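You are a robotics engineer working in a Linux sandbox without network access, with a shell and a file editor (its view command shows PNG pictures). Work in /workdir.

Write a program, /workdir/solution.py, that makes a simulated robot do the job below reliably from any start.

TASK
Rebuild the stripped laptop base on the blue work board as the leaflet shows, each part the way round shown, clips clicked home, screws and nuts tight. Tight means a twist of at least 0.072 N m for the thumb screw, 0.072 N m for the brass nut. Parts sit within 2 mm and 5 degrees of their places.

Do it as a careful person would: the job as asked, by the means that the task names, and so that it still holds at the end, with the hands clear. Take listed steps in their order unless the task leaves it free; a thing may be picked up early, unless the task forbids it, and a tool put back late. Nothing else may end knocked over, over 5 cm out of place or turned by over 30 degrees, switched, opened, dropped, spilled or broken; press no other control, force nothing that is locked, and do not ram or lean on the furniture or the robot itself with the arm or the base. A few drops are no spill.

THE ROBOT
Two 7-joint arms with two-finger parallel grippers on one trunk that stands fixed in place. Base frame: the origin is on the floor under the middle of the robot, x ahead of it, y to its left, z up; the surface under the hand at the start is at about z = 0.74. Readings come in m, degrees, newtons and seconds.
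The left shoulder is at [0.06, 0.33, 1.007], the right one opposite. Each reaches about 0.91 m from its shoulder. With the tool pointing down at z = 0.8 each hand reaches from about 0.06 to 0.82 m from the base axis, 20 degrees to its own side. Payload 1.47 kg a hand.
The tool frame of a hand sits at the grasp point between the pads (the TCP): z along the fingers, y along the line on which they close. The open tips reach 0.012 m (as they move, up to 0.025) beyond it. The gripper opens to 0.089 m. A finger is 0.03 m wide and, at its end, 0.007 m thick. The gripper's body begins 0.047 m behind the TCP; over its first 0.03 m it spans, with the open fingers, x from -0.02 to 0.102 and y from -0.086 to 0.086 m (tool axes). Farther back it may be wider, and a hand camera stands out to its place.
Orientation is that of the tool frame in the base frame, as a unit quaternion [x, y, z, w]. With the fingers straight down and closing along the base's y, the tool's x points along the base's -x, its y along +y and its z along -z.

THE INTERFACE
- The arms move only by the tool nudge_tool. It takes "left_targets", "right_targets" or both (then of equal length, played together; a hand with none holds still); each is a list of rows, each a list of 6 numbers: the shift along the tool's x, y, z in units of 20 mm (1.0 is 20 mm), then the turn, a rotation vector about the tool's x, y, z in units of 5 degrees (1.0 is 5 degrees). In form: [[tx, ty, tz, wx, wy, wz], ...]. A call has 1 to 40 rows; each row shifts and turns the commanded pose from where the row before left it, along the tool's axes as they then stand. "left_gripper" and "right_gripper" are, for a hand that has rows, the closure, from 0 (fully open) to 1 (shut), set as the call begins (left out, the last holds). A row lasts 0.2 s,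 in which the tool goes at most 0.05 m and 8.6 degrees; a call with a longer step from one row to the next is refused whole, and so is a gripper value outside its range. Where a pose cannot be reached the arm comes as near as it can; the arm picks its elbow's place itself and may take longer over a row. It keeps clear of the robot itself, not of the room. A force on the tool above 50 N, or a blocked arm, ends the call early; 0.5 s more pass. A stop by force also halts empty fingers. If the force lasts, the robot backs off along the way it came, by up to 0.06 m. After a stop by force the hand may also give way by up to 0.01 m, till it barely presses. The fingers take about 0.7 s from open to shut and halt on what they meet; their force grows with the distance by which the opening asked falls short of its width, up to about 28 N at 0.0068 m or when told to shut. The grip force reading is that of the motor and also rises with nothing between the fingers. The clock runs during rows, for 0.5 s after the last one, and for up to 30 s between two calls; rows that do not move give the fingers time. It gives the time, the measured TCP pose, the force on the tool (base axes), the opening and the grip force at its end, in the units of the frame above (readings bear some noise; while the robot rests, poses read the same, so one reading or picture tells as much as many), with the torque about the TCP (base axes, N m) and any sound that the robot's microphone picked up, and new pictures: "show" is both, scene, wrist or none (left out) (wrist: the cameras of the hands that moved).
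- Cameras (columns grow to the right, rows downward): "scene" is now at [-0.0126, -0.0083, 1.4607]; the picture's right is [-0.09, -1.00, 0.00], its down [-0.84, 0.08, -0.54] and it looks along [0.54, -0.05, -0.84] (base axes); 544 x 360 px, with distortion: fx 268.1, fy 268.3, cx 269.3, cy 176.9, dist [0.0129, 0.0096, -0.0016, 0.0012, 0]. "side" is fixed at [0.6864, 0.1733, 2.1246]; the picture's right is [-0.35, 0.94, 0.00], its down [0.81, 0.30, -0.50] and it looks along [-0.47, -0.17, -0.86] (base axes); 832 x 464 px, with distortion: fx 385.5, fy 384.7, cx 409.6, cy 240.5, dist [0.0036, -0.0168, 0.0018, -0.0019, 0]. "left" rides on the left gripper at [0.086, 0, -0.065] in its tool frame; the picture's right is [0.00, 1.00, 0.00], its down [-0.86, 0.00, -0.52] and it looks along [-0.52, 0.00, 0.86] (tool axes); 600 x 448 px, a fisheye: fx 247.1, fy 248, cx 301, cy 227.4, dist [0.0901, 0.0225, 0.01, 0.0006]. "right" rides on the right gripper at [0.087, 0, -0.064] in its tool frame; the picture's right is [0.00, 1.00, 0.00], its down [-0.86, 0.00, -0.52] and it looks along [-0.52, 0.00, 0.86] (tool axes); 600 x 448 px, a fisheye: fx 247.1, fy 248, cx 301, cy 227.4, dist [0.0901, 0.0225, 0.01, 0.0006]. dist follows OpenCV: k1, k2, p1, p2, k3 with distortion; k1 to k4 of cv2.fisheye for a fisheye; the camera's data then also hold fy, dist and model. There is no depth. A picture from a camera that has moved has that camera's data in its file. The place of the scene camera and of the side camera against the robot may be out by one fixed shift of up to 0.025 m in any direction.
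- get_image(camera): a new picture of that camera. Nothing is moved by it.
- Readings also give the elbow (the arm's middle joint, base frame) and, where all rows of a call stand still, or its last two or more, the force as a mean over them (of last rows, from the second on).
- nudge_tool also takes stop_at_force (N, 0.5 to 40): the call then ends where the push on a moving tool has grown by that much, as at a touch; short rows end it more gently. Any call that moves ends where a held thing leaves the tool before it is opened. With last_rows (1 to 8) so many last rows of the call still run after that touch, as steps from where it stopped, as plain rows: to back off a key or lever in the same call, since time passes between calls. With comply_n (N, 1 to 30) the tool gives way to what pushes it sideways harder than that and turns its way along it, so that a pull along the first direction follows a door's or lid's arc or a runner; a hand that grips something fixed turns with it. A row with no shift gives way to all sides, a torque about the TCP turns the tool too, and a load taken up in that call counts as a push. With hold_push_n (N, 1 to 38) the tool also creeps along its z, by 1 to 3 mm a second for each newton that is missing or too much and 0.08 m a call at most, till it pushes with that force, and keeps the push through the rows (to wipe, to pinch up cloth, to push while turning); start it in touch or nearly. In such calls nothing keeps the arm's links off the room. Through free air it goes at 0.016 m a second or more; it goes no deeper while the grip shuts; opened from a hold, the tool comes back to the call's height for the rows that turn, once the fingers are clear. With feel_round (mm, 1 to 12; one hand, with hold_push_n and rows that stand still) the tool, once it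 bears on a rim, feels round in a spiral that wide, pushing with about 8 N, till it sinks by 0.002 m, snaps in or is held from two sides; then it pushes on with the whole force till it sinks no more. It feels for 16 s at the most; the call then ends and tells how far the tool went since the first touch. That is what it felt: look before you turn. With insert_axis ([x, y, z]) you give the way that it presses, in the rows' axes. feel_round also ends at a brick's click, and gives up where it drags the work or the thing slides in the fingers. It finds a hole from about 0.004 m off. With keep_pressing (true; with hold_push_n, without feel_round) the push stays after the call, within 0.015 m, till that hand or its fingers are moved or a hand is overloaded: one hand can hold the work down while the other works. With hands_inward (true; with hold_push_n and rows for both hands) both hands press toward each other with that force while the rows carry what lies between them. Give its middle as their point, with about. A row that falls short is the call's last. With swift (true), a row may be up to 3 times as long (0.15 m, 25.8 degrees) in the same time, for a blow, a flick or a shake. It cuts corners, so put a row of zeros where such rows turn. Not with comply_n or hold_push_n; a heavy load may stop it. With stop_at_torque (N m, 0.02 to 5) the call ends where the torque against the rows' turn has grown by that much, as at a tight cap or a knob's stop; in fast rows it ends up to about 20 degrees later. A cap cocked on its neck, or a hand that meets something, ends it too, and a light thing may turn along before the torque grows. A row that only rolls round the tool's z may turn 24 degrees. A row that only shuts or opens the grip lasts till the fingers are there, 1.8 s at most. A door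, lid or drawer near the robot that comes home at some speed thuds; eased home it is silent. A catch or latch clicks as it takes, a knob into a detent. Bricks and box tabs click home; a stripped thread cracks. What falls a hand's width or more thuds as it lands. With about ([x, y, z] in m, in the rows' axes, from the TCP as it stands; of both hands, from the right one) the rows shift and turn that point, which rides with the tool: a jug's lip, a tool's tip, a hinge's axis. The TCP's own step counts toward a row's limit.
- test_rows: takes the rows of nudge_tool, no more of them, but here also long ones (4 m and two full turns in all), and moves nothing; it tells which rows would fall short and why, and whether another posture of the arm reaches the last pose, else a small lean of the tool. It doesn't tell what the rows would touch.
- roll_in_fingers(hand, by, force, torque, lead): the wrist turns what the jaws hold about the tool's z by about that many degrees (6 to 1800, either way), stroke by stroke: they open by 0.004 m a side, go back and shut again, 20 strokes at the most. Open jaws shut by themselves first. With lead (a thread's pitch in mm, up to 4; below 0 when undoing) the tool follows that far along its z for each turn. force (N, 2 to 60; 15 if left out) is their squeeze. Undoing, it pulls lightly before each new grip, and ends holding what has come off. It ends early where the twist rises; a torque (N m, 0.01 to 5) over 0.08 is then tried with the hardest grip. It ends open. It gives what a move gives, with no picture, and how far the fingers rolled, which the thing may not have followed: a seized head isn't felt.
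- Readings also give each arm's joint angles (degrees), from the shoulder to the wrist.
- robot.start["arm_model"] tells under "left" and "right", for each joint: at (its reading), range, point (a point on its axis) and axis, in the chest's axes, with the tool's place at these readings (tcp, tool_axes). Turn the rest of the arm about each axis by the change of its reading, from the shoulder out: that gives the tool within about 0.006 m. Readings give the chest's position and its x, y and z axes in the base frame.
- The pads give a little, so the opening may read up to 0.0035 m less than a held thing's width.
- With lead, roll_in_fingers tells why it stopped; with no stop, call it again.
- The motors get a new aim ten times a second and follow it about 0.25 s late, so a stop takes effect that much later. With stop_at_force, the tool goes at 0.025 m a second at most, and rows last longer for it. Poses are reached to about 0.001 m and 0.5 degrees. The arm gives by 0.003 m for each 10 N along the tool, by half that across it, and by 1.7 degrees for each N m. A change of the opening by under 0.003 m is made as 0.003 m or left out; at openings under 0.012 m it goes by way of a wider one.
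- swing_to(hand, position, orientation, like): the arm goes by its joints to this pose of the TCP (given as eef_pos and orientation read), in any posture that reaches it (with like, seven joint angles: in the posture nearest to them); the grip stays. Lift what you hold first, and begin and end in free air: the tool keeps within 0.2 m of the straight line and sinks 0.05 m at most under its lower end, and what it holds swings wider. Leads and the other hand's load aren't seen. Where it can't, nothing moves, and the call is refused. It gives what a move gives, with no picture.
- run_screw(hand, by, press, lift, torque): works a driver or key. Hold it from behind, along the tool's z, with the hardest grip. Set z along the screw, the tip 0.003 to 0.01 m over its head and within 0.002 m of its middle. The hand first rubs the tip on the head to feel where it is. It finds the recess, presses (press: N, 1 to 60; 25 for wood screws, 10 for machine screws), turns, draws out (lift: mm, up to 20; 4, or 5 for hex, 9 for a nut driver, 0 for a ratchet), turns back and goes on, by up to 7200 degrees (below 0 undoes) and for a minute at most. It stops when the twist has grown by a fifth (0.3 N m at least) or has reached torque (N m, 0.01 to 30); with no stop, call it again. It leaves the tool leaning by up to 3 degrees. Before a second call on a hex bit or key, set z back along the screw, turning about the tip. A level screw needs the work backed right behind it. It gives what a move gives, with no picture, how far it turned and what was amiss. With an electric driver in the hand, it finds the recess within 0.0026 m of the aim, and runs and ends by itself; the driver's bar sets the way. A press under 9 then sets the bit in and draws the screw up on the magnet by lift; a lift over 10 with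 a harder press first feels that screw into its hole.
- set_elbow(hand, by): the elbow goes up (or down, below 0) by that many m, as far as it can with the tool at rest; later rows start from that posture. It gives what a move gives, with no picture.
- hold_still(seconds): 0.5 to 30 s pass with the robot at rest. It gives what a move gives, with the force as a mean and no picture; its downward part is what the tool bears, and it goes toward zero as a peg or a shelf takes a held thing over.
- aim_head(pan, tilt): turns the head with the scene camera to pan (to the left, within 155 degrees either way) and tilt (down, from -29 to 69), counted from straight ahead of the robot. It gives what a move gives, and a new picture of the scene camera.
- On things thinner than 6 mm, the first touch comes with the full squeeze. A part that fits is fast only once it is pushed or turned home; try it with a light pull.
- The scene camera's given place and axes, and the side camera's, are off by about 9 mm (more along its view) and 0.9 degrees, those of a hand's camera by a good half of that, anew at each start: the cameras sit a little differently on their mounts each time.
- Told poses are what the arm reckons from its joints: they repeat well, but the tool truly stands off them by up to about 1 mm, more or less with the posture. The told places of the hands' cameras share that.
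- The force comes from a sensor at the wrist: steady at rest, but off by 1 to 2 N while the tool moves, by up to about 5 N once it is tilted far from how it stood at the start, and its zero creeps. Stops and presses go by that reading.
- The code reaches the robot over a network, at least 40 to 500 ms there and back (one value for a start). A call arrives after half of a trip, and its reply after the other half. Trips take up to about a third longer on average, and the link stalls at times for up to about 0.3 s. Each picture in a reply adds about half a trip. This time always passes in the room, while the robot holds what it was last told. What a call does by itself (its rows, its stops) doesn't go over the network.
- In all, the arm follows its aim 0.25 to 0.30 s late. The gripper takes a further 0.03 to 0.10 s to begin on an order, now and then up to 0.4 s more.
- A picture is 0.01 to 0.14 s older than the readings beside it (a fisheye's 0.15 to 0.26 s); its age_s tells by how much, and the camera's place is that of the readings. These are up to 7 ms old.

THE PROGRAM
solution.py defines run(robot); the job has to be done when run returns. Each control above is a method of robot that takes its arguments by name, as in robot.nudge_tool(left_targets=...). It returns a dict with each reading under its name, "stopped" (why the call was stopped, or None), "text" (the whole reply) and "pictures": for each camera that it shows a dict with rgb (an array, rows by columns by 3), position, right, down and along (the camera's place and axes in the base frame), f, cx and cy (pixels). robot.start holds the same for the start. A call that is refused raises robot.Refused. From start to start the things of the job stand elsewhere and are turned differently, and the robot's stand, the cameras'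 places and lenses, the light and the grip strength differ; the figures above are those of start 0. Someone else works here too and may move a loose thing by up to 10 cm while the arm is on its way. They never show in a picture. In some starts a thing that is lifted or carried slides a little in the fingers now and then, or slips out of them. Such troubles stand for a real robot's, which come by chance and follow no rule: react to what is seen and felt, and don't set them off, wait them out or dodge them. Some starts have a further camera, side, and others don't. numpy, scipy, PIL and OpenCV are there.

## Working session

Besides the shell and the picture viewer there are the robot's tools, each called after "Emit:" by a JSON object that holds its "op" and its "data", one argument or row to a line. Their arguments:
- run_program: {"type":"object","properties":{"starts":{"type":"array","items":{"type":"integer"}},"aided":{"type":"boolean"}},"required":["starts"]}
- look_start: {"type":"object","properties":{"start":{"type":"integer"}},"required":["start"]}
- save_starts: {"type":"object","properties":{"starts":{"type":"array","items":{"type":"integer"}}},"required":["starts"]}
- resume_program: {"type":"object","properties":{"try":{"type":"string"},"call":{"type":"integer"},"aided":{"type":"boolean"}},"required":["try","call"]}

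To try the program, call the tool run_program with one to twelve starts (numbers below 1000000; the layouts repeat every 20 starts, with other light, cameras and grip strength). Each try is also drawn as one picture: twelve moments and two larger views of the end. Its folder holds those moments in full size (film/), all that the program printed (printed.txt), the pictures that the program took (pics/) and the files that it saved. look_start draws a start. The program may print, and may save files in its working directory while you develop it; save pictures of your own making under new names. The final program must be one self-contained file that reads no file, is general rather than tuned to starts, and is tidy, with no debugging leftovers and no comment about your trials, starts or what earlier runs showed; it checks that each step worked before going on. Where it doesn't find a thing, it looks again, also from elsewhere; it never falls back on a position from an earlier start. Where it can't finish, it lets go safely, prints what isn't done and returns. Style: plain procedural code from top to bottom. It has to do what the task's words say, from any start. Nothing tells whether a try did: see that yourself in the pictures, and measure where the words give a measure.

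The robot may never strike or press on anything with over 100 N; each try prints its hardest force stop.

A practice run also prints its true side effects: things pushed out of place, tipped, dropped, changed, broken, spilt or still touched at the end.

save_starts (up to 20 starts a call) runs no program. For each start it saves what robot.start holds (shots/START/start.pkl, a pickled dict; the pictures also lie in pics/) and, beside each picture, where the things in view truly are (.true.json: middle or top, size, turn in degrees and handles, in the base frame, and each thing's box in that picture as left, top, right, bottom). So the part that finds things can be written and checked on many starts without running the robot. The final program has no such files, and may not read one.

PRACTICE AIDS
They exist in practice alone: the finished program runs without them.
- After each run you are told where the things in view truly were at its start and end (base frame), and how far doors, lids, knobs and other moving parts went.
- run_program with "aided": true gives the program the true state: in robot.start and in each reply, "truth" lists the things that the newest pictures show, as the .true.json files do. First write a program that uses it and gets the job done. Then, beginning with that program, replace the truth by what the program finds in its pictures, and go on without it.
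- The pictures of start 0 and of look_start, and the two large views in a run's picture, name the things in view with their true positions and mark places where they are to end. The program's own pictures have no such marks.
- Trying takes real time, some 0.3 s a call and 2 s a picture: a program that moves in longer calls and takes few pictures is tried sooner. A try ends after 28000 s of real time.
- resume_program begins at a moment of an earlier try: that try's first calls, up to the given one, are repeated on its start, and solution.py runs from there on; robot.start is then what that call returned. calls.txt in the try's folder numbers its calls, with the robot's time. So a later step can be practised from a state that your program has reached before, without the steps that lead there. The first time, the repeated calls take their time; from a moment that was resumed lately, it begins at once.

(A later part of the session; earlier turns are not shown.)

```bash
cd /workdir/dev; cat p8_about.py p9_handle.py z_run.py
```

```text
# ---------------------------------------------------------------- getting about

def within_reach(hand, pose, nearest=230):
    """The pose, moved to where the arm reaches with ease and keeps off the leaflet."""
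    pose = pose.copy()
    pose[0, 3] = min(pose[0, 3], on_board(110, 0, 0)[0])
    distance, bearing = from_shoulder(hand, pose[:3, 3])
    pose[:2, 3] += (np.clip(distance, nearest, 690) - distance) * turn("z", bearing)[:2, 0]
    return pose


def overlooking(hand, point, height, wrist=None):
    """A pose from which the hand's camera sees the surroundings of a point."""
    wrist = 180 - 140 * side_of(hand) if wrist is None else wrist
    return within_reach(hand, upright(hand, [*point[:2], level_of_board() + height], wrist) @ shift(-40, 0, 0), 290)


def raised(pose, height):
    return shift(0, 0, max(level_of_board() + height - pose[2, 3], 0)) @ pose


def clear_of_things(pose, gap, room):
    """The pose, raised till the fingertips have some room under them."""
    points = carry(pose, finger_points(0, gap, 5))
    return shift(0, 0, max((heights_under(points, world["things"]) + room - points[:, 2]).max(), 0)) @ pose


def easy_wrist(hand):
    return float(np.clip(present_wrist_angle(hand), 40, 320))


def travel(hand, pose, gap=None, rest=2, height=85, stride=45):
    """Goes up, across and down to a pose; if the arm's posture is in the way, it takes a better one and tries again."""
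    for attempt in range(2):
        now = aim_of(hand)
        stops = [] if close(shift(0, 0, pose[2, 3] - now[2, 3]) @ now, pose, 15, 15) else [raised(now, height), raised(pose, height)]
        stops = [stop for stop, end in zip(stops, (now, pose)) if stop[2, 3] > end[2, 3] + 1]
        reply = move({hand: stops + [pose]}, None if gap is None else {hand: gap}, stride, rest)
        if attempt or close(tool_pose(hand), pose, 5, 3) or "left the tool" in reply["text"]:
            break
        note("TRAVEL failed", inverse(pose) @ tool_pose(hand), reading(hand, "joint angles"))
        move({hand: [raised(tool_pose(hand), height + 75)]})
        swing(hand, within_reach(hand, upright(hand, raised(tool_pose(hand), height + 75)[:3, 3], easy_wrist(hand)), 350))
    raise_elbow(hand)


def parking_pose(hand, wrist, height=150):
    return upright(hand, [400, 520 * side_of(hand), level_of_board() + height], wrist)


def park(hand):
    pose = parking_pose(hand, easy_wrist(hand))
    if math.dist(tool_pose(hand)[:3, 3], pose[:3, 3]) > 60:
        travel(hand, pose, rest=0)


# ---------------------------------------------------------------- learning where everything is

def find_base(views):
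    sightings = [s for view in views for s in find("base", [view], (500, 0), (250, 400), 745, 3)]
    return max((s for s in sightings if s["rating"] > 1.5), key=rating_of, default=None)


def locate_base():
    """Finds the base in the first pictures, or else from higher up and farther back. Tells whether it did."""
    pictures = world["robot"].start["pictures"]
    base = find_base([make_view(hand, pictures[hand]) for hand in HANDS])
    for x, y in ((400, 150), (330, 200), (470, 130)):
        if base is None:
            move({hand: [shift(x, y * side_of(hand), 1040) @ DOWN] for hand in HANDS}, rest=2)
            base = find_base([look(hand) for hand in HANDS])
    if base is not None:
        note("base", base["pose"], base["rating"])
        base.update(pose=shift(*base["pose"][:3, 3]) @ turn("z", yaw_of(base["pose"])), fitted=True)
        world.update(base=base, things=[base], board={"name": "board", "pose": base["pose"]})
    return base is not None


def survey_middle(hand):
    views = []
    for x, y in ((-150, 70 * side_of(hand)), (-20, 0)):
        travel(hand, overlooking(hand, on_board(x, y, 0), 145), FULL_GAP)
        views.append(look(hand))
    return views


def survey_ends():
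    """Pictures of both ends of the board, taken with both hands at once."""
    views = []
    for x, y in ((-160, 400), (-160, 240), (-50, 240), (50, 240), (50, 400), (-50, 400)):
        move({hand: [overlooking(hand, on_board(x, y * side_of(hand), 0), 145)] for hand in HANDS}, dict.fromkeys(HANDS, FULL_GAP), rest=1)
        views += [look(hand) for hand in HANDS]
    return views


def calibrate(hand):
    """Looks at the bare base from many sides and touches its floor, to learn how the hand's camera sits.

    Returns two wide views of the base's surroundings, or None if the pictures don't agree."""
    views = survey_middle(hand)
    sightings = find("base", views[-1:], on_board(0, 0, 0)[:2], (30, 30), level_of_board(), 1) or [world["base"]]
    base = fit(SHAPES["base"], sightings[0]["pose"], views, [9, 9, 9, 0.1, 0.1, 2], (12, 6, 3, 2))[0]
    for wrist in (140, 55, -30):
        move({hand: [upright(hand, carry(base, [-20, -55, 60]), 180 - side_of(hand) * wrist)]}, {hand: 0}, rest=2)
        views.append(look(hand))
    mount, base, agreement = solve_mount(views, base)
    note("mount", hand, mount[:3, 3], base, agreement)
    if agreement < 0.3:
        return None
    pose = tool_pose(hand)
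    pose[:2, 3] = carry(base, [-20, -55, 0])[:2]
    advance(hand, pose @ shift(0, 0, 60), 4)
    rise = tool_pose(hand)[2, 3] - tip_length(0) + 0.3 - carry(base, [-20, -55, 0])[2]
    world["mounts"][hand] = shift(0, 0, -rise) @ mount
    world["base"]["pose"] = world["board"]["pose"] = shift(0, 0, rise) @ base
    note("calibrated", hand, rise, world["base"]["pose"])
    travel(hand, parking_pose(hand, 180 - 140 * side_of(hand)), rest=0)
    return [remounted(view, world["mounts"][hand]) for view in views[:2]]


def doubt(name, pose):
    """How much speaks against a sighting: it is of a known thing, or a small thing would lie in a loose one of another kind."""
    middle = middle_of(name, pose)
    if any(thing["name"] == name and math.dist(middle_of(name, thing["pose"]), middle) < 10 for thing in world["things"]):
        return 10
    points = middle + [(3, 0, 0), (-3, 0, 0), (0, 3, 0), (0, -3, 0)]
    loose = [thing for thing in world["things"] if thing["name"] not in (name, "support") and not thing.get("fitted")]
    return 1.5 * (name in SMALL and np.any(heights_under(points, loose) > max(middle[2], level_of_board() + 1)))


def search(name, views, count, centre=None):
    """Adds the likeliest things of a kind to what is known: from near a point, or from all over the board."""
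    centre, extent = (on_board(-45, 0, 0), (185, 470)) if centre is None else (centre, (125, 125))
    sightings, found = find(name, views, centre[:2], extent, level_of_board() + RESTS.get(name, 0), 2 + 3 * count), []
    for sighting in sightings:
        sighting.update(rating=sighting["rating"] - doubt(name, sighting["pose"]), failed=[])
    for _ in range(count):
        best = max(sightings, key=rating_of, default=None)
        if best and best["rating"] > 1.5:
            found.append(best)
            note("found", name, best["pose"], best["rating"])
            explain(name, best["pose"], views, 300)
            sightings = [s for s in sightings if s is not best and (
                math.dist(middle_of(name, s["pose"]), middle_of(name, best["pose"])) > 3 * SHAPES[name][0]["radius"]
                or suitability(name, s["pose"], best_views(name, s["pose"], views, 3)) > 0.3)]
    world["things"] += found
    return found


def pad_under(thing):
    """The pad that a part lies on at first, and that stays behind as an obstacle."""
    corners = 0.7 * SHAPES[thing["name"]][0]["corners"]
    low, high = corners.min(0), corners.max(0)
    return {"name": "support", "pose": thing["pose"].copy(), "solids": [box(low[0], high[0], low[1], high[1], -20, -0.5, "pink")]}


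def take_stock():
    """Finds the base, calibrates both hand cameras on it, and finds the parts. Tells whether it could."""
    if not locate_base():
        return False
    for hand in HANDS:
        swing(hand, parking_pose(hand, 180 - 140 * side_of(hand), 200))
    views = []
    for hand in HANDS:
        wide = calibrate(hand) or calibrate(hand)
        if wide is None:
            return False
        views += wide
    views += survey_ends()
    for view in views:
        view.pop("usual", None)
    world["board"]["pose"] = fit(SHAPES["board"], world["board"]["pose"], views, [2, 2, 0.01, 0.01, 0.01, 0.5], (5, 3, 2, 1.5))[0]
    explain("base", world["base"]["pose"], views, 3000)
    for name in ("mainboard", "battery", "drive", "fan", "heat sink", "foam", "memory", "port card", "switch card",
                 "processor", "radio card", "cell", "speaker", "nut", "jack", "sticker", "screw", "pad"):
        for thing in search(name, views, max(1, sum(step[0] == name for step in STEPS))):
            if name in RESTS:
                world["things"].append(pad_under(thing))
    return True


def account_for(views, sought=None):
    """Marks the known things in the views: all of them, or those near a thing that is sought."""
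    for other, view in itertools.product(all_but(sought), views):
        if other["name"] in SHAPES:
            if sought is None or math.dist(other["pose"][:2, 3], sought["pose"][:2, 3]) < 60 + SHAPES[other["name"]][0]["radius"]:
                explain(other["name"], other["pose"], [view], 30 if sought else 100)
    return views


def look_for(name, point=None):
    """Looks for a missing part round the point where it was last, then everywhere. Returns a list of what it found."""
    if point is not None:
        hand = min(HANDS, key=lambda hand: from_shoulder(hand, point)[0])
        park(other_hand(hand))
        views = []
        for offset in ((-50, -60, 0), (-50, 60, 0), (50, 60, 0), (50, -60, 0)):
            travel(hand, overlooking(hand, point + offset, 125, easy_wrist(hand)), FULL_GAP)
            views.append(look(hand))
        found = search(name, account_for(views), 1, point)
        if found:
            return found
    views = []
    for hand in HANDS:
        park(other_hand(hand))
        views += survey_middle(hand)
    park(hand)
    return search(name, account_for(views + survey_ends()), 1)


# ---------------------------------------------------------------- taking things

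def look_at(hand, thing):
    return account_for([look(hand)], thing)[0]


def above(hand, thing, tool):
    """A pose with the camera close over a thing, and the wrist turned as for the given pose of the tool."""
    point = middle_of(thing["name"], thing["pose"]) if thing["name"] != "heat sink" else carry(thing["pose"], [40, -22, 0])
    height = max(corners_of(SHAPES[thing["name"]], thing["pose"])[:, 2].max(), level_of_board() + 15) + 42
    pose = shift(*point[:2], height) @ turn("z", yaw_of(tool @ DOWN)) @ DOWN
    return clear_of_things(within_reach(hand, pose @ shift(-70, 0, 0)), FULL_GAP, 10)


def look_round(hand, thing):
    """Pictures of a small thing from all sides."""
    views, wrists = [], (35, 130, 230, 325)
    for wrist in wrists if present_wrist_angle(hand) < 180 else wrists[::-1]:
        pose = upright(hand, middle_of(thing["name"], thing["pose"]) + [0, 0, 48], wrist)
        travel(hand, clear_of_things(within_reach(hand, pose), FULL_GAP, 12), height=62)
        views.append(look_at(hand, thing))
    return views


def approach(thing, seat):
    """Looks closely at a thing till a hand stands right over it, ready to take it. Returns the plan, or None."""
    name, plan = thing["name"], plan_grasp(thing, seat, HANDS)
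    if plan is None:
        return None
    hand = plan["hand"]
    park(other_hand(hand))
    travel(hand, above(hand, thing, plan["tool"]), FULL_GAP)
    views = [look_at(hand, thing)]
    for _ in range(5):
        sighting = examine(thing, views)
        unsure = sighting["rating"] < 3.5 or tilt_of(sighting["pose"]) > 30
        if name in ("jack", "nut") and len(views) == 1 and sighting["rating"] > 2 and unsure:
            views += look_round(hand, thing)
            sighting = examine(thing, views)
        if len(views) > 1 and agreement_with(name, sighting["pose"], views[-1]) < 0.25:
            note("moved?", agreement_with(name, sighting["pose"], views[-1]))
            views = views[-1:]
            sighting = examine(thing, views)
        if sighting["rating"] < 2:
            return None
        thing["pose"] = sighting["pose"]
        plan = plan_grasp(thing, seat, [hand])
        if plan is None:
            return None
        ready = clear_of_things(plan["tool"] @ shift(0, 0, -22), plan["gap"] + 25, 4)
        note("plan", plan["hand"], plan["purpose"], plan["held"], plan["gap"], plan["cost"], agreement_with(name, sighting["pose"], views[-1]))
        if len(views) > 1 and close(ready, tool_pose(hand), 8, 12):
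            move({hand: [ready @ shift(0, 0, 3)]}, {hand: plan["gap"]}, stride=4, rest=1)
            return plan
        travel(hand, ready, min(plan["gap"] + 25, FULL_GAP), height=62)
        views.append(look_at(hand, thing))
    return None


def holds(plan):
    return max(plan["width"] - 3, 0.8) < gap_of(plan["hand"]) < plan["width"] + 2


def seen_in_hand(thing, grip, view):
    """The pose in the tool's frame at which a view shows a held thing, and how well it agrees."""
    view = {**view, "blockers": view["blockers"][:1]}
    pose, agreement = fit(SHAPES[thing["name"]], view["tool"] @ grip, [view], [2, 0.5, 1.5, 1, 3, 1], (6, 3, 2, 1.5), view["tool"])
    return inverse(view["tool"]) @ pose, agreement


def take(thing, plan):
    """Closes the hand on a thing, and notes how the thing sits in it. Tells whether it holds."""
    hand = plan["hand"]
    short = advance(hand, plan["tool"], 4, 4)
    note("down", short, (inverse(plan["tool"]) @ tool_pose(hand))[:3, 3], gap_of(hand), reading(hand, "force"))
    if short < 2:
        set_gap(hand, max(plan["width"] - 8, 0))
        error = inverse(tool_pose(hand)) @ plan["tool"]
        note("shut", error, gap_of(hand), reading(hand, "force"), reading(hand, "grasp_force"))
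        if holds(plan):
            plan["grip"] = shift(error[0, 3], 0, error[2, 3]) @ turn("y", rotation_of(error)[1]) @ inverse(plan["held"])
            plan["seen"], plan["agreement"] = seen_in_hand(thing, plan["grip"], look(hand))
            note("in hand", (plan["seen"] - plan["grip"])[:3, 3], rotation_of(plan["seen"] @ inverse(plan["grip"])), plan["agreement"])
            thing["pose"], world["snapped"] = plan["pose"], False
            return True
        set_gap(hand, plan["gap"])
    thing["failed"].append((plan["tool"], plan["gap"]))
    withdraw(hand, 30)
    return False


def still_held(thing, plan):
    """Notes where a held thing now is, or about where it has fallen. Tells whether it is still in the hand."""
    thing["pose"] = tool_pose(plan["hand"]) @ plan["grip"]
    if not holds(plan):
        note("LOST", thing["name"], thing["pose"], gap_of(plan["hand"]))
        corners = corners_of(SHAPES[thing["name"]], thing["pose"])
        thing["pose"][2, 3] -= (corners[:, 2] - heights_under(corners, all_but(thing))).min()
    return holds(plan)


def bring(thing, plan, pose):
    """Carries a held thing to a pose of the tool. Tells whether it is still in the hand."""
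    hand = plan["hand"]
    withdraw(hand, 12)
    if still_held(thing, plan):
        depth = tool_pose(hand)[2, 3] - corners_of(SHAPES[thing["name"]], thing["pose"])[:, 2].min()
        travel(hand, pose, height=50 + max(depth, 25), stride=30)
    return still_held(thing, plan)


def release(plan):
    set_gap(plan["hand"], min(plan["width"] + 4.5, FULL_GAP))
    withdraw(plan["hand"], 24, 2)


def lay_down(thing, plan, seat):
    """Lays a held thing on a free part of the board."""
    name, hand = thing["name"], plan["hand"]
    place = free_place(thing, hand, seat)
    lying = laid_flat(name, upright(hand, place, 100 if present_wrist_angle(hand) < 180 else 260) @ plan["grip"])
    lying = shift(*(place - middle_of(name, lying))[:2], place[2] - corners_of(SHAPES[name], lying)[:, 2].min()) @ lying
    pose = lying @ inverse(plan["grip"])
    if bring(thing, plan, shift(0, 0, 14) @ pose):
        advance(hand, pose, 4, 3)
        note("laid", (tool_pose(hand) - pose)[:3, 3], reading(hand, "force"))
        thing["pose"] = lying
        release(plan)


def hand_over(thing, plan, seat):
    """Turns a held thing's top toward the other hand, which takes it from there. Returns that hand's plan, or None."""
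    name, giver, taker = thing["name"], plan["hand"], other_hand(plan["hand"])
    inverted = plan["grip"][2, 2] > 0.5
    height, yaw, lean, across = (190, 90, 90, [1, 0, 0]) if inverted else (125, -90, -45, [0, 0, -1])
    if not bring(thing, plan, shift(430, 0, level_of_board() + height) @ turn("z", yaw * side_of(giver)) @ DOWN @ turn("y", lean)):
        return None
    held = frame([0, 0, 0], [0, 0, -1], plan["grip"][:3, :3].T @ across)
    corners = corners_of(SHAPES[name][:1], inverse(held))
    width, views = np.ptp(corners[:, 1]), []
    held = held @ shift(0, 0, corners[:, 2].min() + TAKEN - tip_length(width - 1))
    for x, z in ((-70, -35), (0, -22)):
        travel(taker, thing["pose"] @ held @ shift(x, 0, z), min(width + 33, FULL_GAP))
        views.append(look(taker))
        thing["pose"], agreement = fit(SHAPES[name], thing["pose"], views, [3, 3, 3, 1, 1, 0.01], (9, 5, 3, 1.5), thing["pose"],
                                       [(fingers(gap_of(giver), 0.6), tool_pose(giver))])
        note("offered", (inverse(tool_pose(giver)) @ thing["pose"] - plan["grip"])[:3, 3], agreement, inverse(thing["pose"] @ held) @ tool_pose(taker))
    direct = name in THREADED and best_turn(name, taker, seat, held, 322)[0] < 25
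    taking = {"hand": taker, "pose": thing["pose"], "held": held, "tool": thing["pose"] @ held, "width": width, "gap": width + 8,
              "purpose": "put" if direct else "move"}
    move({taker: [taking["tool"] @ shift(0, 0, -15)]}, {taker: taking["gap"]}, stride=4, rest=1)
    if agreement > 0.25 and take(thing, taking):
        set_gap(giver, min(plan["width"] + 10, FULL_GAP))
        move({giver: [shift(*-35 * thing["pose"][:3, 2]) @ aim_of(giver)]}, stride=10)
        park(giver)
        return taking
    park(taker)
    lay_down(thing, plan, seat)
    return None


# ---------------------------------------------------------------- fitting parts

def refit_host(step, views, extra=()):
    """Fits the base or the mainboard to views from near a seat, and lets all that is fitted follow."""
    host = host_of(step)
    blockers = [(SHAPES[t["name"]], t["pose"]) for t in built() if t is not host and t is not world["base"]]
    pose, agreement = fit(SHAPES[host["name"]], host["pose"], views, [2, 2, 0.6, 0.15, 0.15, 0.6], (6, 3, 2, 1.5), blockers=blockers + list(extra))
    note("host", host["name"], (pose @ shift(*step[2]))[:3, 3] - seat_of(step)[:3, 3], rotation_of(inverse(host["pose"]) @ pose), agreement)
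    if agreement > 0.3:
        change = pose @ inverse(host["pose"])
        for thing in built():
            thing["pose"] = change @ thing["pose"]


def follow_slip(thing, plan, view, afresh):
    """Corrects the grip for any slide since the thing was taken; afresh, it goes by this view alone."""
    seen, agreement = seen_in_hand(thing, plan["grip"], view)
    if agreement < 0.7 * plan["agreement"]:
        fits = [seen_in_hand(thing, shift(x, 0, z) @ plan["grip"], view) for x in (-8, -4, 0, 4, 8) for z in (0, 4)]
        seen, agreement = max(fits, key=lambda pair: pair[1])
    note("slip", (seen - plan["seen"])[:3, 3], rotation_of(seen @ inverse(plan["seen"])), agreement, gap_of(plan["hand"]))
    if agreement > 0.3 and (afresh or not close(seen, plan["seen"], 0.9, 2.5)):
        plan["grip"] = seen if afresh else seen @ inverse(plan["seen"]) @ plan["grip"]
        plan["seen"] = seen


def start_thread(hand):
    """Turns a screw or nut that stands on its thread by most of a turn. Tells whether it then holds against a light pull."""
    start = aim_of(hand)
    down = pushed(hand, start, 2.5)
    play({hand: [start] + [down @ turn("z", angle) for angle in range(0, 286, 15)]}, stop_at_torque=0.15)
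    note("turned", inverse(start) @ tool_pose(hand), reading(hand, "force"), reading(hand, "moment"))
    end = shift(*(start - down)[:3, 3]) @ aim_of(hand)
    move({hand: [end @ shift(0, 0, -2.5)]}, stride=2.5, rest=2)
    pull = -reading(hand, "force")[2]
    note("pulled", inverse(start) @ tool_pose(hand), reading(hand, "force"))
    move({hand: [end]})
    return pull > 1.2


def put(thing, step, plan):
    """Brings a held part on to its seat and lets it go there. Tells whether it did."""
    name, hand = thing["name"], plan["hand"]
    entry, force, landing = ENTRIES[name]
    wrist = 322 if name in THREADED else present_wrist_angle(hand)
    turned = turn("z", best_turn(name, hand, seat_of(step), inverse(plan["grip"]), wrist)[1])

    def goal(height):
        return shift(0, 0, height) @ seat_of(step) @ turned @ inverse(plan["grip"])

    def offset():
        return inverse(seat_of(step) @ turned) @ tool_pose(hand) @ plan["grip"]

    for attempt in range(2):
        if not bring(thing, plan, within_reach(hand, goal(entry + 32) @ shift(-55, 0, 0))):
            return False
        views = [look(hand)]
        move({hand: [goal(entry + 32), goal(entry + 7)]}, stride=30, rest=2)
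        if not still_held(thing, plan):
            return False
        views.append(look(hand))
        follow_slip(thing, plan, views[-1], attempt > 0 or name in ("mainboard", "heat sink"))
        for view in views:
            view["blockers"].append((SHAPES[name], view["tool"] @ plan["grip"]))
        refit_host(step, views)
        move({hand: [goal(entry + 3), goal(-4)]}, stride=1.5, stop_at_force=force)
        note("touch", offset(), reading(hand, "force"), reading(hand, "moment"), gap_of(hand))
        if offset()[2, 3] > landing and holds(plan) and name not in LIGHTLY_HELD:
            stay(hand, 3, hold_push_n=force + 1, feel_round=2.5)
            note("felt", offset(), reading(hand, "force"))
            stay(hand, 3, hold_push_n=1)
            note("eased", offset(), reading(hand, "force"))
        landed = offset()[2, 3] <= landing or world["snapped"]
        if not holds(plan) or landed and (name not in THREADED or start_thread(hand) or name == "screw"):
            release(plan)
            thing["pose"] = seat_of(step) @ turned
            return True
    lay_down(thing, plan, seat_of(step))
    return False


def seated(thing, step, height=None):
    """Whether a part lies in its seat, or so near that pressing or screwing brings it home."""
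    name, error = thing["name"], inverse(seat_of(step)) @ thing["pose"]
    twist = 0 if name in ROUND else wrap(yaw_of(error), 180 if name in TURNS else 360)
    height = height or (7 if name in THREADED else 3.5 if name in PRESSES else 2)
    return math.hypot(*error[:2, 3]) <= (2 if name in CLIPPED else 1.6) and error[2, 3] <= height and abs(twist) <= 3.5 and tilt_of(error) <= 7


def inspect(thing, step, hand):
    """Looks from two sides at a part under the hand, and notes its pose. Tells whether the pictures show it clearly."""
    name, views = thing["name"], [look(hand)]
    travel(hand, above(hand, thing, tool_pose(hand)), FULL_GAP, height=62)
    views.append(look(hand))
    refit_host(step, views, [(SHAPES[name], thing["pose"])])
    seen, agreement = fit(SHAPES[name], thing["pose"], views, [2, 2, 2, 2, 2, 3], (8, 4, 2, 1.5))
    note("CHECK", name, inverse(seat_of(step)) @ seen, agreement, true_place(name, seen))
    if agreement > 0.3:
        thing["pose"] = seen
    return agreement > 0.3


def over_seat(step, hand, bearing, gap, height):
    """The pose with the fingertips at a height over a seat and closing along a bearing, the easier way round."""
    poses = [seat_of(step) @ shift(0, 0, height + tip_length(gap)) @ turn("z", bearing + 90 + flip) @ DOWN for flip in (0, 180)]
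    return min(poses, key=lambda pose: effort(hand, pose))


def press(step, hand, stages):
    """Presses a part down with the fingertips, harder at each stage of force and stride, till it snaps in."""
    bearing, gap, top = PRESSES[step[0]]
    pose = over_seat(step, hand, bearing, gap, top)
    start = pushed(hand, pose, -4)
    travel(hand, start @ shift(0, 0, -6), gap, 3, 62)
    for force, stride in stages:
        if not world["snapped"]:
            move({hand: [start, pushed(hand, pose, 36)]}, stride=stride, stop_at_force=force)
            note("pressed", force, (tool_pose(hand) - pose)[:3, 3], reading(hand, "force"))
    withdraw(hand, 24, 2)


def tighten(step, hand):
    """Rolls a screw or nut between the fingertips till it is tight, and tries that once more. Tells whether it is."""
    stops = 0
    for _ in range(6):
        pose = over_seat(step, hand, 90, 20, THREADED[step[0]])
        travel(hand, pose @ shift(0, 0, -18), 20, 3, 62)
        short = advance(hand, pose, 3, 2)
        if short > 1:
            withdraw(hand, 0.5)
        note("set", short, (tool_pose(hand) - pose)[:3, 3], reading(hand, "force"), reading(hand, "joint angles"))
        text = ask("roll_in_fingers", hand=hand, by=120 if stops else 1440, force=25, torque=0.12, lead=0.05)["text"]
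        note("rolled", (tool_pose(hand) - pose)[:3, 3], gap_of(hand), reading(hand, "force"), reading(hand, "joint angles"))
        withdraw(hand, 18)
        stops = stops + 1 if "twist" in text else 0
        if stops == 2 or "nothing" in text:
            break
    return stops == 2


def secure(thing, step, hand):
    """Looks whether a part is in its seat, and presses or screws it home. Tells whether it is home."""
    name = thing["name"]
    if not (inspect(thing, step, hand) and seated(thing, step)):
        return False
    if name in THREADED:
        return tighten(step, hand)
    if name in CLIPPED:
        if not world["snapped"]:
            press(step, hand, ((26, 3), (38, 3), (40, 5)))
        return world["snapped"]
    if name in PRESSES and not seated(thing, step, 1):
        press(step, hand, ((8, 2),))
        return inspect(thing, step, hand) and seated(thing, step, 1.6)
    return True


def next_part(step):
    """The loose part for a step: the nearest to its seat, unless that can't be taken. None if none is found."""
    def loose():
        return [thing for thing in world["things"] if thing["name"] == step[0] and not thing.get("fitted")]

    def cost(thing):
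        distance = math.dist(thing["pose"][:2, 3], seat_of(step)[:2, 3])
        return distance + 1000 * (len(thing["failed"]) >= 3 and distance > 40)

    if all(len(thing["failed"]) == 3 for thing in loose()):
        look_for(step[0])
    return min(loose(), key=cost, default=None)


def move_part(thing, step, plan):
    """Takes a part, and puts it on its seat or where it is better had. Returns the hand that seated it, or None."""
    if not take(thing, plan):
        return None
    if plan["purpose"] == "hand over":
        plan = hand_over(thing, plan, seat_of(step))
    if plan and plan["purpose"] == "move":
        lay_down(thing, plan, seat_of(step))
    elif plan and put(thing, step, plan):
        return plan["hand"]
    return None


def do_step(step):
    """Finds a part and fits it, beginning anew from wherever it lies if something goes wrong. Tells whether it did."""
    name, world["snapped"] = step[0], False
    for _ in range(10):
        thing = next_part(step)
        if thing is None:
            return False
        plan = approach(thing, seat_of(step))
        if plan is None:
            world["things"] = all_but(thing)
            look_for(name, middle_of(name, thing["pose"]))
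            continue
        hand = plan["hand"] if seated(thing, step) else move_part(thing, step, plan)
        if hand and secure(thing, step, hand):
            thing["fitted"] = True
            return True
    return False


def run(robot):
    world.update(robot=robot, readings=dict(robot.start), mounts={}, rays={}, aims={}, snapped=False)
    steps = list(STEPS)
    if take_stock():
        while steps and do_step(steps[0]):
            steps.pop(0)
    if "board" in world:
        for hand in HANDS:
            park(hand)
    print("Not done: " + ", ".join(step[0] for step in steps) if steps else "All parts are fitted.")
```

```bash
cd /workdir/dev; cat p5_look.py p6_calib.py devhead.py
```

```text
# ---------------------------------------------------------------- looking for things

def lines_of_sight(view):
    """The direction in which each pixel looks, in the camera's axes."""
    angles = np.radians(np.arange(0, 88 if view["model"] == "fisheye" else 60, 0.25))
    ahead = np.c_[np.sin(angles), 0 * angles, np.cos(angles)]
    radii = (project({**view, "pose": np.eye(4)}, ahead)[:, 0] - view["cx"]) / view["f"]
    rows, columns = np.indices(view["picture"].shape[:2])
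    x, y = (columns - view["cx"]) / view["f"], (rows - view["cy"]) / view["fy"]
    radius = np.hypot(x, y) + 1e-9
    angle = np.interp(radius, radii, angles)
    return np.dstack([x / radius * np.sin(angle), y / radius * np.sin(angle), np.cos(angle)]).astype(np.float32)


def colour_density(tones, colours):
    table = COLOUR_TABLE[colours]
    return density(tones, table[..., :3], table[..., 3:])


def ground_density(tones):
    """How usual each pixel's tones are for bare board or table, going by the pixels round it."""
    coarse = cv2.medianBlur(np.clip(tones[::4, ::4] * 64 + 128.5, 0, 255).astype(np.uint8), 13)
    coarse = (coarse.astype(np.float32) - 128) / 64
    grounds = [COLOUR_NAMES.index(c) for c in ("board", "table")]
    likes = [np.clip(2.5 * likeness(coarse, c) - 0.5, 0, 1).astype(np.float32) for c in grounds]
    total = np.ones(tones.shape[:2], np.float32)
    for ground, like in zip(grounds, likes):
        weight = cv2.GaussianBlur(like, (0, 0), 1.5)
        local = cv2.GaussianBlur(coarse * like[..., None], (0, 0), 1.5) / (weight[..., None] + 1e-6)
        local, weight, other = (cv2.resize(image, tones.shape[1::-1]) for image in (local, weight, 1 - np.maximum(*likes)))
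        lit = density(tones, local, np.float32([0.08, 0.05, 0.03]))
        shaded = density(tones, local - np.float32([0.2, 0, 0]), np.float32([0.16, 0.06, 0.03]))
        total += np.minimum(4 * weight, 1) * (0.7 * lit + 0.2 * shaded) + 0.4 * other * colour_density(tones, ground)
    return total


def make_view(camera, picture):
    view = {key: picture[key] for key in ("f", "fy", "cx", "cy", "dist", "model")}
    view.update(camera=camera, pose=shift(*1000 * np.array(picture["position"])), blockers=[], picture=picture["rgb"].astype(np.float32))
    view["pose"][:3, :3] = np.array([picture["right"], picture["down"], picture["along"]]).T
    view["tones"] = tones_of(view["picture"])
    if camera in HANDS:
        view["tool"] = tool_pose(camera)
        view["pose"] = view["tool"] @ world["mounts"].setdefault(camera, inverse(view["tool"]) @ view["pose"])
        view["blockers"] = [(fingers(gap_of(camera), 0.6), view["tool"])]
    if camera not in world["rays"]:
        world["rays"][camera] = lines_of_sight(view)
    return view


def look(camera):
    return make_view(camera, ask("get_image", camera=camera)["pictures"][camera])


def level_of_board():
    return world["board"]["pose"][2, 3] - 3


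def heights_under(points, things):
    """The top of the table, the board or whichever of these things stands under each point."""
    tops = np.full(len(points), level_of_board() - 8)
    eye = points.mean(0) + [0, 0, 1e5]
    for thing in [world["board"], *things]:
        back = inverse(thing["pose"])
        shares = cast(solids_of(thing), carry(back, eye), carry(back, points))[1]
        hit = np.isfinite(shares)
        tops[hit] = np.maximum(tops[hit], eye[2] + shares[hit] * (points[hit, 2] - eye[2]))
    return tops


def built():
    return [thing for thing in world["things"] if thing.get("fitted")]


def unrest(name, pose):
    """How far a thing at this pose would float over the ground, or be sunk into it."""
    corners = corners_of(SHAPES[name], pose)
    outward = unit((corners - middle_of(name, pose)) * [1, 1, 0])
    inner, outer = ((corners[:, 2] - heights_under(corners + margin * outward, built())).min() for margin in (-2, 2))
    return max(-inner, outer, 0)


def board_before(name, pose):
    """The board as a blocker, if a thing reaches down behind its edge."""
    low = name in SMALL and corners_of(SHAPES[name], pose)[:, 2].min() < level_of_board() - 4
    return [(SHAPES["board"], shift(0, 0, -0.5) @ world["board"]["pose"])] if low else []


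def covered(solids, pose, view, step=1, blockers=()):
    """The rows and columns of the pixels that a shape covers, and its colours there."""
    height, width = view["tones"].shape[:2]
    pixels = project(view, corners_of(solids, pose))
    margin = 2 + 0.1 * np.ptp(pixels, axis=0).max()
    low, high = np.maximum(pixels.min(0) - margin, 0).astype(int), np.minimum(pixels.max(0) + margin, [width, height]).astype(int)
    rows, columns = (grid.ravel() for grid in np.mgrid[low[1]:max(high[1], low[1]):step, low[0]:max(high[0], low[0]):step])
    camera = inverse(pose) @ view["pose"]
    colours, shares = cast(solids, camera[:3, 3], carry(camera, world["rays"][view["camera"]][rows, columns]))
    hit = np.isfinite(shares)
    for others, place in blockers:
        camera = inverse(place) @ view["pose"]
        hit &= shares < cast(others, camera[:3, 3], carry(camera, world["rays"][view["camera"]][rows, columns]))[1]
    return rows[hit], columns[hit], colours[hit]


def usual_of(view):
    """For each pixel, how well it is explained without a further thing; 0 where the view shows nothing of use."""
    if "usual" not in view:
        view["usual"] = ground_density(view["tones"])
        rays = world["rays"][view["camera"]][::4, ::4]
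        seen = in_sight(view, carry(view["pose"], 400 * rays.reshape(-1, 3))).reshape(rays.shape[:2])
        view["usual"] *= cv2.resize(seen.astype(np.uint8), view["usual"].shape[::-1], interpolation=cv2.INTER_NEAREST)
    return view["usual"]


def explain(name, pose, views, sure=30.0):
    """Marks a known thing in the views, so that it is not taken for another."""
    for view in views:
        usual = usual_of(view)
        rows, columns, colours = covered(SHAPES[name], pose, view, 2 if name in ("base", "mainboard") else 1)
        for colour in np.unique(colours):
            mask = np.zeros(usual.shape, np.uint8)
            mask[rows[colours == colour], columns[colours == colour]] = 1
            mask = (cv2.dilate(mask, np.ones((5, 5))) > 0) & (usual > 0)
            usual[mask] = np.maximum(usual[mask], 2 * colour_density(view["tones"][mask], colour) + sure)


def evidence(view, rows, columns, colours):
    """How much better these pixels suit the given colours than what is expected there anyway."""
    usual = usual_of(view)[rows, columns]
    return np.clip(np.log((colour_density(view["tones"][rows, columns], colours) + 0.3) / (usual + 1e-3)), -3, 3) * (usual > 0)


def pixels_at(view, points):
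    height, width = view["tones"].shape[:2]
    pixels = np.rint(project(view, points)).astype(int)
    return np.clip(pixels[..., 1], 0, height - 1), np.clip(pixels[..., 0], 0, width - 1)


def stencil(name, lie):
    """A lying thing seen from above: points with their colours and weights. Those round its rim weigh against it."""
    solids = SHAPES[name]
    corners = corners_of(solids, lie)
    lie = shift(*-middle_of(name, lie)[:2], -corners[:, 2].min()) @ lie
    low, high = corners_of(solids, lie).min(0), corners_of(solids, lie).max(0)
    step = math.sqrt(np.prod(high[:2] - low[:2]) / {"heat sink": 500, "base": 400}.get(name, 40 + 1.2 * max(high - low)))
    x, y = np.meshgrid(*[np.arange(-2.5 * step, h - l + 3 * step, step) + l for l, h in zip(low[:2], high[:2])])
    floor, eye = np.c_[x.ravel(), y.ravel(), 0 * x.ravel()], np.array([0, 0, 5000.0])
    colours, shares = cast(solids, carry(inverse(lie), eye), carry(inverse(lie), floor))
    inside = np.isfinite(shares)
    away = cv2.distanceTransform((~inside).reshape(x.shape).astype(np.uint8), cv2.DIST_L2, 3).ravel()
    rim = (away > 1.5) & (away < 2.5) if step < 3 else (away > 0) & (away < 1.5)
    floor[:, 2] = np.where(inside, 5000 * (1 - shares), high[2] / 2)
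    counts = np.bincount(colours[inside])
    weights = counts[colours[inside]] ** -0.4
    return {"lie": lie, "points": np.r_[floor[inside], floor[rim]], "size": np.sort(high[:2] - low[:2]),
            "colours": np.r_[colours[inside], np.full(rim.sum(), counts.argmax())],
            "weights": np.r_[weights / weights.sum(), np.full(rim.sum(), -1.4 / rim.sum())]}


def rate_places(pattern, places, view, level):
    """How well a stencil suits a view at each place, given as x, y and yaw."""
    cos, sin = np.cos(np.radians(places[:, 2:])), np.sin(np.radians(places[:, 2:]))
    x, y, z = pattern["points"].T
    points = np.stack([places[:, :1] + cos * x - sin * y, places[:, 1:2] + sin * x + cos * y, level + z + 0 * cos], -1)
    marks = evidence(view, *pixels_at(view, points), pattern["colours"])
    return np.where(pattern["weights"] < 0, np.maximum(marks, 0), marks) @ pattern["weights"]


def view_costs(views, points):
    """For each view and point, a figure that is low where the point is seen from near and from above."""
    costs = []
    for view in views:
        lines = view["pose"][:3, 3] - points
        seen = usual_of(view)[pixels_at(view, points)] > 0
        for dx, dy in ((15, 15), (15, -15), (-15, 15), (-15, -15)):
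            seen = seen * (1 - 0.2 * (usual_of(view)[pixels_at(view, points + [dx, dy, 0])] == 0))
        costs.append(np.sum(lines ** 2, 1) / np.maximum(lines[:, 2], 1) / (seen + 1e-6))
    return np.array(costs)


def best_apart(name, rated_places, size, count, variety):
    """The best-rated places, each a rating, a place and a view: up to variety of them, turned differently, at any one spot."""
    chosen = []
    for item in sorted(rated_places, key=lambda item: -item[0]):
        near = [place for _, place, _ in chosen if math.dist(place[:2], item[1][:2]) < 5 + 0.55 * size]
        if len(chosen) < count and len(near) < variety and all(abs(wrap(place[2] - item[1][2], PERIODS.get(name, 360))) > 55 for place in near):
            chosen.append(item)
    return chosen


def candidates(name, views, centre, extent, level, count, variety=2):
    """The likeliest rough poses of a thing that lies at about this level, within an extent of the centre.

    For each way of lying it gives up to count poses, and up to variety of them at any one spot."""
    poses = []
    for lie in LIES.get(name, [np.eye(4)]):
        pattern = stencil(name, lie)
        step = min(max(2.5, pattern["size"][0] / 6), 6 if name == "heat sink" else 30)
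        steps = np.array([step, step, min(30, math.degrees(2.2 * step / pattern["size"][1]))])
        x, y = np.meshgrid(*[np.arange(-e, e + step / 2, step) + c for c, e in zip(centre, extent)])
        points = np.c_[x.ravel(), y.ravel(), np.full(x.size, level + 5)]
        costs = view_costs(views, points)
        found, refined = [], []
        for number, view in enumerate(views):
            mine = points[(costs.argmin(0) == number) & (costs.min(0) < 1e4)]
            spots = mine[:, None] + np.array([(u, v, 0) for u in (-1, 0, 1) for v in (-1, 0, 1)]) * step * 1.2
            marks = np.max([evidence(view, *pixels_at(view, spots), c) for c in set(pattern["colours"])], 0)
            mine = mine[np.mean(marks > 0.4, 1) > 0.4]
            places = np.array([(*point[:2], yaw) for point in mine for yaw in np.arange(0, 360, steps[2])]).reshape(-1, 3)
            if len(places):
                ratings = np.concatenate([rate_places(pattern, places[i:i + 2000], view, level) for i in range(0, len(places), 2000)])
                found += [(ratings[i], places[i], view) for i in np.argsort(-ratings)[:1000] if ratings[i] > -0.6]
        for rating, place, view in best_apart(name, found, pattern["size"][1], 3 * count + 3, variety + 1):
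            for share in 0.5 ** np.arange(1, math.log2(step) + 1):
                trials = place + share * steps * (np.indices((5, 5, 3)).reshape(3, -1).T - [2, 2, 1])
                ratings = rate_places(pattern, trials, view, level)
                rating, place = ratings.max(), trials[ratings.argmax()]
            refined.append((rating, place, view))
        for _, place, _ in best_apart(name, refined, pattern["size"][1], count, variety):
            poses.append(shift(*place[:2], level) @ turn("z", place[2]) @ pattern["lie"])
    return poses


def best_views(name, pose, views, count):
    costs = view_costs(views, middle_of(name, pose)[None])[:, 0]
    return [views[i] for i in np.argsort(costs)[:count] if costs[i] < 2.2 * costs.min()]


def suitability(name, pose, views):
    """How well the colours of the views suit a thing at this pose, less how far its main colour spills over its rim."""
    step = 3 if name in ("base", "mainboard", "battery") else 1
    marks, spills = [], []
    for view in views:
        rows, columns, colours = covered(SHAPES[name], pose, view, step, board_before(name, pose))
        seen = usual_of(view)[rows, columns] > 0
        if seen.sum() > 15:
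            mask = np.ones(view["usual"].shape, np.uint8)
            mask[rows, columns] = 0
            away = cv2.distanceTransform(mask, cv2.DIST_L2, 3)
            marks.append(evidence(view, rows[seen], columns[seen], colours[seen]))
            spills.append(evidence(view, *np.nonzero((away > 1.5 + step) & (away < 4 + step)), np.bincount(colours).argmax()))
    return float(np.concatenate(marks).mean() - np.maximum(np.concatenate(spills), 0).mean()) if marks else -3.0


def rated(name, pose, views, spreads, reaches):
    """Fits a thing to the views and rates the result."""
    pose, agreement = fit(SHAPES[name], pose, views, spreads, reaches, blockers=board_before(name, pose))
    penalty = 0.2 * np.clip(unrest(name, pose) - 1, 0, 6) if name in SMALL else 0
    return {"name": name, "pose": pose, "rating": suitability(name, pose, views) + 4 * agreement - penalty}


def sighting_of(name, pose, views):
    """Finds how high a thing lies on the first view's line of sight, and fits it from there."""
    eye = views[0]["pose"][:3, 3] - middle_of(name, pose)
    reach = max(3.5, 2.5 * views[0]["f"] / np.linalg.norm(eye))
    spreads = [3, 3, 3, 6, 6, 6] if len(views) > 1 else [3, 3, 1, 3, 3, 6]
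    if name in SMALL:
        drop = level_of_board() - corners_of(SHAPES[name], pose)[:, 2].min()
        lifts = [shift(*eye * rise / eye[2]) @ pose for rise in (drop, drop - 8, 0)]
        pose = max(lifts, key=lambda lifted: suitability(name, lifted, views) - 0.2 * min(unrest(name, lifted), 7))
        spreads[2] /= 3
    elif len(views) > 1:
        lifts = [shift(*eye * rise / eye[2]) @ pose for rise in (0, -8, -4, 4, 8, 14)]
        pose = max(lifts, key=lambda lifted: suitability(name, lifted, views[1:]))
    return rated(name, pose, views, spreads, (reach, reach, 2.5, 1.5))


def find(name, views, centre, extent, level, count=4, variety=2):
    """Sightings of a thing, the best first."""
    poses = candidates(name, views, centre, extent, level, count, variety)
    return sorted((sighting_of(name, pose, best_views(name, pose, views, 3)) for pose in poses), key=rating_of, reverse=True)


def rating_of(sighting):
    return sighting["rating"]


def agreement_with(name, pose, view):
    return fit(SHAPES[name], pose, [view], [0.3] * 6, (1.5,), blockers=board_before(name, pose))[1]


def laid_flat(name, pose):
    """The pose, turned about the thing's middle till the thing lies level."""
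    up = pose[2, :3] * ([1, 1, 0] if name in ROUND and abs(pose[2, 2]) < 0.7 else np.abs(pose[2, :3]) == np.abs(pose[2, :3]).max())
    axis, middle = np.cross(pose[:3, :3] @ unit(up), [0, 0, 1]), middle_of(name, pose)
    return shift(*middle) @ spin(unit(axis) * math.degrees(math.asin(np.linalg.norm(axis)))) @ shift(*-middle) @ pose


def examine(thing, views):
    """The best sighting of a thing at about its last known place, with all the poses that look alike tried out."""
    name, known = thing["name"], thing["pose"]
    poses = [known] + candidates(name, views[:1], middle_of(name, known)[:2], (14, 14), corners_of(SHAPES[name], known)[:, 2].min(), 2)
    best = max((sighting_of(name, pose, views) for pose in poses), key=rating_of)
    centre = shift(*SHAPES[name][0]["middle"])
    start = shift(*middle_of(name, best["pose"])) if name in ROUND else best["pose"] @ centre
    others = [sighting_of(name, start @ change @ inverse(centre), views) for change in LOOKALIKES.get(name, [turn("z", 180)])]
    best = max([best] + others, key=rating_of)
    level = rated(name, laid_flat(name, best["pose"]), views, [2, 2, 2 if len(views) > 1 else 0.5, 0.1, 0.1, 4], (3, 2, 1.5))
    note("examined", name, len(views), best["rating"], best["pose"], "level", level["rating"], level["pose"], sorted([round(o["rating"], 1) for o in others])[-3:])
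    if level["rating"] > best["rating"] - 0.3:
        best = level
    if name in ROUND:
        best["pose"] = frame(best["pose"][:3, 3], best["pose"][:3, 2], known[:3, 0] + 0.01 * known[:3, 1])
    return best


# ---------------------------------------------------------------- calibrating the hand cameras

def remounted(view, mount):
    return {**view, "pose": view["tool"] @ mount}


def solve_mount(views, base):
    """How a hand's camera really sits, and where the base lies, from views of the base at several wrist angles."""
    solids, mount, spreads = SHAPES["base"], world["mounts"][views[0]["camera"]], np.array([8, 8, 8, 1, 1, 1, 20, 20, 0.05, 0.1, 0.1, 5])
    marks = np.array([(60, 0, 0), (-60, 0, 0), (0, -120, 0), (0, 60, 0)])

    def changed(values):
        return mount @ shift(*values[:3]) @ spin(values[3:6]), base @ shift(*values[6:9]) @ spin(values[9:])

    def misses(values):
        trial, pose = changed(values)
        gaps = [carry(view["tool"] @ trial @ from_camera, marks) - carry(pose, marks) for view, from_camera in seen]
        return np.r_[np.ravel(gaps), values / spreads]

    def scene(values):
        trial, pose = changed(values)
        return [(solids, pose, remounted(view, trial), ()) for view in views]

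    for _ in range(2):
        seen = []
        for view in (remounted(view, mount) for view in views):
            guesses = [base] + candidates("base", [view], base[:2, 3], (30, 30), base[2, 3] - 3, 1)
            pose, agreement = max((fit(solids, guess, [view], [8, 8, 8, 1.5, 1.5, 2], (16, 8, 4, 2, 1.5)) for guess in guesses), key=lambda f: f[1])
            if agreement > 0.45:
                seen.append((view, inverse(view["pose"]) @ pose))
        mount, base = changed(least_squares(misses, np.zeros(12), loss="soft_l1", f_scale=0.5).x)
    values, agreement = adjust(scene, [3, 3, 3, 1, 1, 1, 3, 3, 0.01, 0.05, 0.05, 1], (3, 2, 1.5), False)
    return (*changed(values), agreement * len(seen) / len(views))

import pickle, time, traceback, zlib, base64
np.set_printoptions(precision=2, suppress=True, linewidth=200)
DEV = {"calls": 0, "pics": 0, "t0": time.time(), "keys": set()}
def show(x):
    if isinstance(x, np.ndarray) and x.shape == (4, 4): return f"[{x[:3,3]} r{rotation_of(x).round(1)}]"
    if isinstance(x, (float, np.floating)): return f"{x:.2f}"
    return str(x)
def note(*items):
    with open("log.txt", "a") as f: f.write(f"{DEV['calls']:4d} p{DEV['pics']:03d} {world['readings']['time']:6.1f} " + " ".join(show(x) for x in items) + "\n")
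_ask = ask
def ask(control, **arguments):
    DEV["calls"] += 1
    reply = _ask(control, **arguments)
    with open("replies.txt", "a") as f: f.write(f"#{DEV['calls']} {control} { {k: (len(v) if 'targets' in k else v) for k, v in arguments.items()} }\n{reply['text']}\n")
    if "truth" in reply: DEV["truth"] = reply["truth"]
    odd = [l for l in reply["text"].splitlines() if not l.startswith(("time", "left_", "right_", "chest", "head pan", "left joints", "right joints", "taken")) and "as much as was asked" not in l and l.strip()]
    if odd and control != "get_image": note("   !!", control, " | ".join(odd)[:300])
    return reply
_look = look
def look(camera):
    view = _look(camera)
    DEV["pics"] += 1
    keep = {k: v for k, v in view.items() if k not in ("picture", "tones", "usual")}
    keep["png"] = cv2.imencode(".png", view["picture"].astype(np.uint8))[1]
    keep["things"] = world.get("things"); keep["truth"] = DEV.pop("truth", None); DEV["last"] = keep["truth"]; keep["gap"] = gap_of(camera) if camera in HANDS else 0
    pickle.dump(keep, open(f"p{DEV['pics']:03d}.pkl", "wb"))
    return view
def save_state(tag):
    pickle.dump({**{k: v for k, v in world.items() if k not in ("robot", "rays", "readings")}, "dev": dict(DEV), "arm_model": world["readings"]["arm_model"]}, open(f"state_{tag}.pkl", "wb"))
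    note("STATE", tag, "real", round(time.time() - DEV["t0"]))
def begin(robot, state=None):
    world.update(robot=robot, readings=dict(robot.start), mounts={}, rays={}, aims={}, snapped=False)
    if state:
        state = pickle.loads(zlib.decompress(base64.b64decode(state)))
        DEV.update(state.pop("dev"), t0=time.time()); world["readings"].setdefault("arm_model", state.pop("arm_model")); world.update(state)
def layout(robot):
    return min(range(20), key=lambda i: np.abs(np.array(LEFT0[i]) - robot.start["left_eef_pos"][:2]).sum() + np.abs(np.array(RIGHT0[i]) - robot.start["right_eef_pos"][:2]).sum())
LEFT0=[[0.4585, 0.0592], [0.443, 0.1347], [0.4449, 0.1281], [0.3911, 0.2476], [0.4453, 0.123], [0.4014, 0.2306], [0.4541, 0.4521], [0.3797, 0.2662], [0.4179, 0.3115], [0.4389, 0.1459], [0.4365, 0.153], [0.4457, 0.1246], [0.5137, 0.3527], [0.3791, 0.0994], [0.4695, 0.2282], [0.4174, 0.1999], [0.4487, 0.1146], [0.4032, 0.2276], [0.4194, 0.1954], [0.3621, 0.1504]]
RIGHT0=[[0.4277, -0.3881], [0.3568, -0.1607], [0.3937, -0.2439], [0.3893, -0.0488], [0.4071, -0.2205], [0.431, -0.1688], [0.4607, -0.0426], [0.4325, -0.1648], [0.3814, -0.0894], [0.396, -0.2402], [0.4288, -0.1741], [0.4361, -0.1571], [0.4603, -0.0446], [0.4003, -0.2313], [0.4591, -0.1857], [0.4308, -0.1716], [0.4291, -0.3414], [0.4617, -0.1922], [0.4502, -0.1084], [0.537, -0.2983]]
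TRUE_NAMES = {'speaker':'laptop speaker','mainboard':'laptop mainboard'}
def true_place(name, pose):
    things = DEV.get("last") or []
    things = things["things"] if isinstance(things, dict) else things
    near = [t for t in things if name in t["name"] and "base" not in t["name"]]
    if not near: return ""
    t = min(near, key=lambda t: math.dist(np.array(t["centre"]) * 1000, pose[:3, 3]))
    o = OFFS[world["layout"]]
    return f"TRUE {np.array(t['centre']) * 1000 - [490 + o[0], -80 + o[1], 751]} yaw {t.get('yaw')} tilt {t.get('tilt')}"
OFFS={0:(0,0),1:(-50,100),11:(-50,100),2:(100,50),3:(100,200),4:(-50,150),5:(50,150),8:(50,150),12:(50,150),6:(0,200),18:(0,200),7:(100,150),9:(50,50),10:(100,100),15:(100,100),17:(100,100),13:(-50,0),14:(50,100),16:(100,0),19:(0,50)}
```

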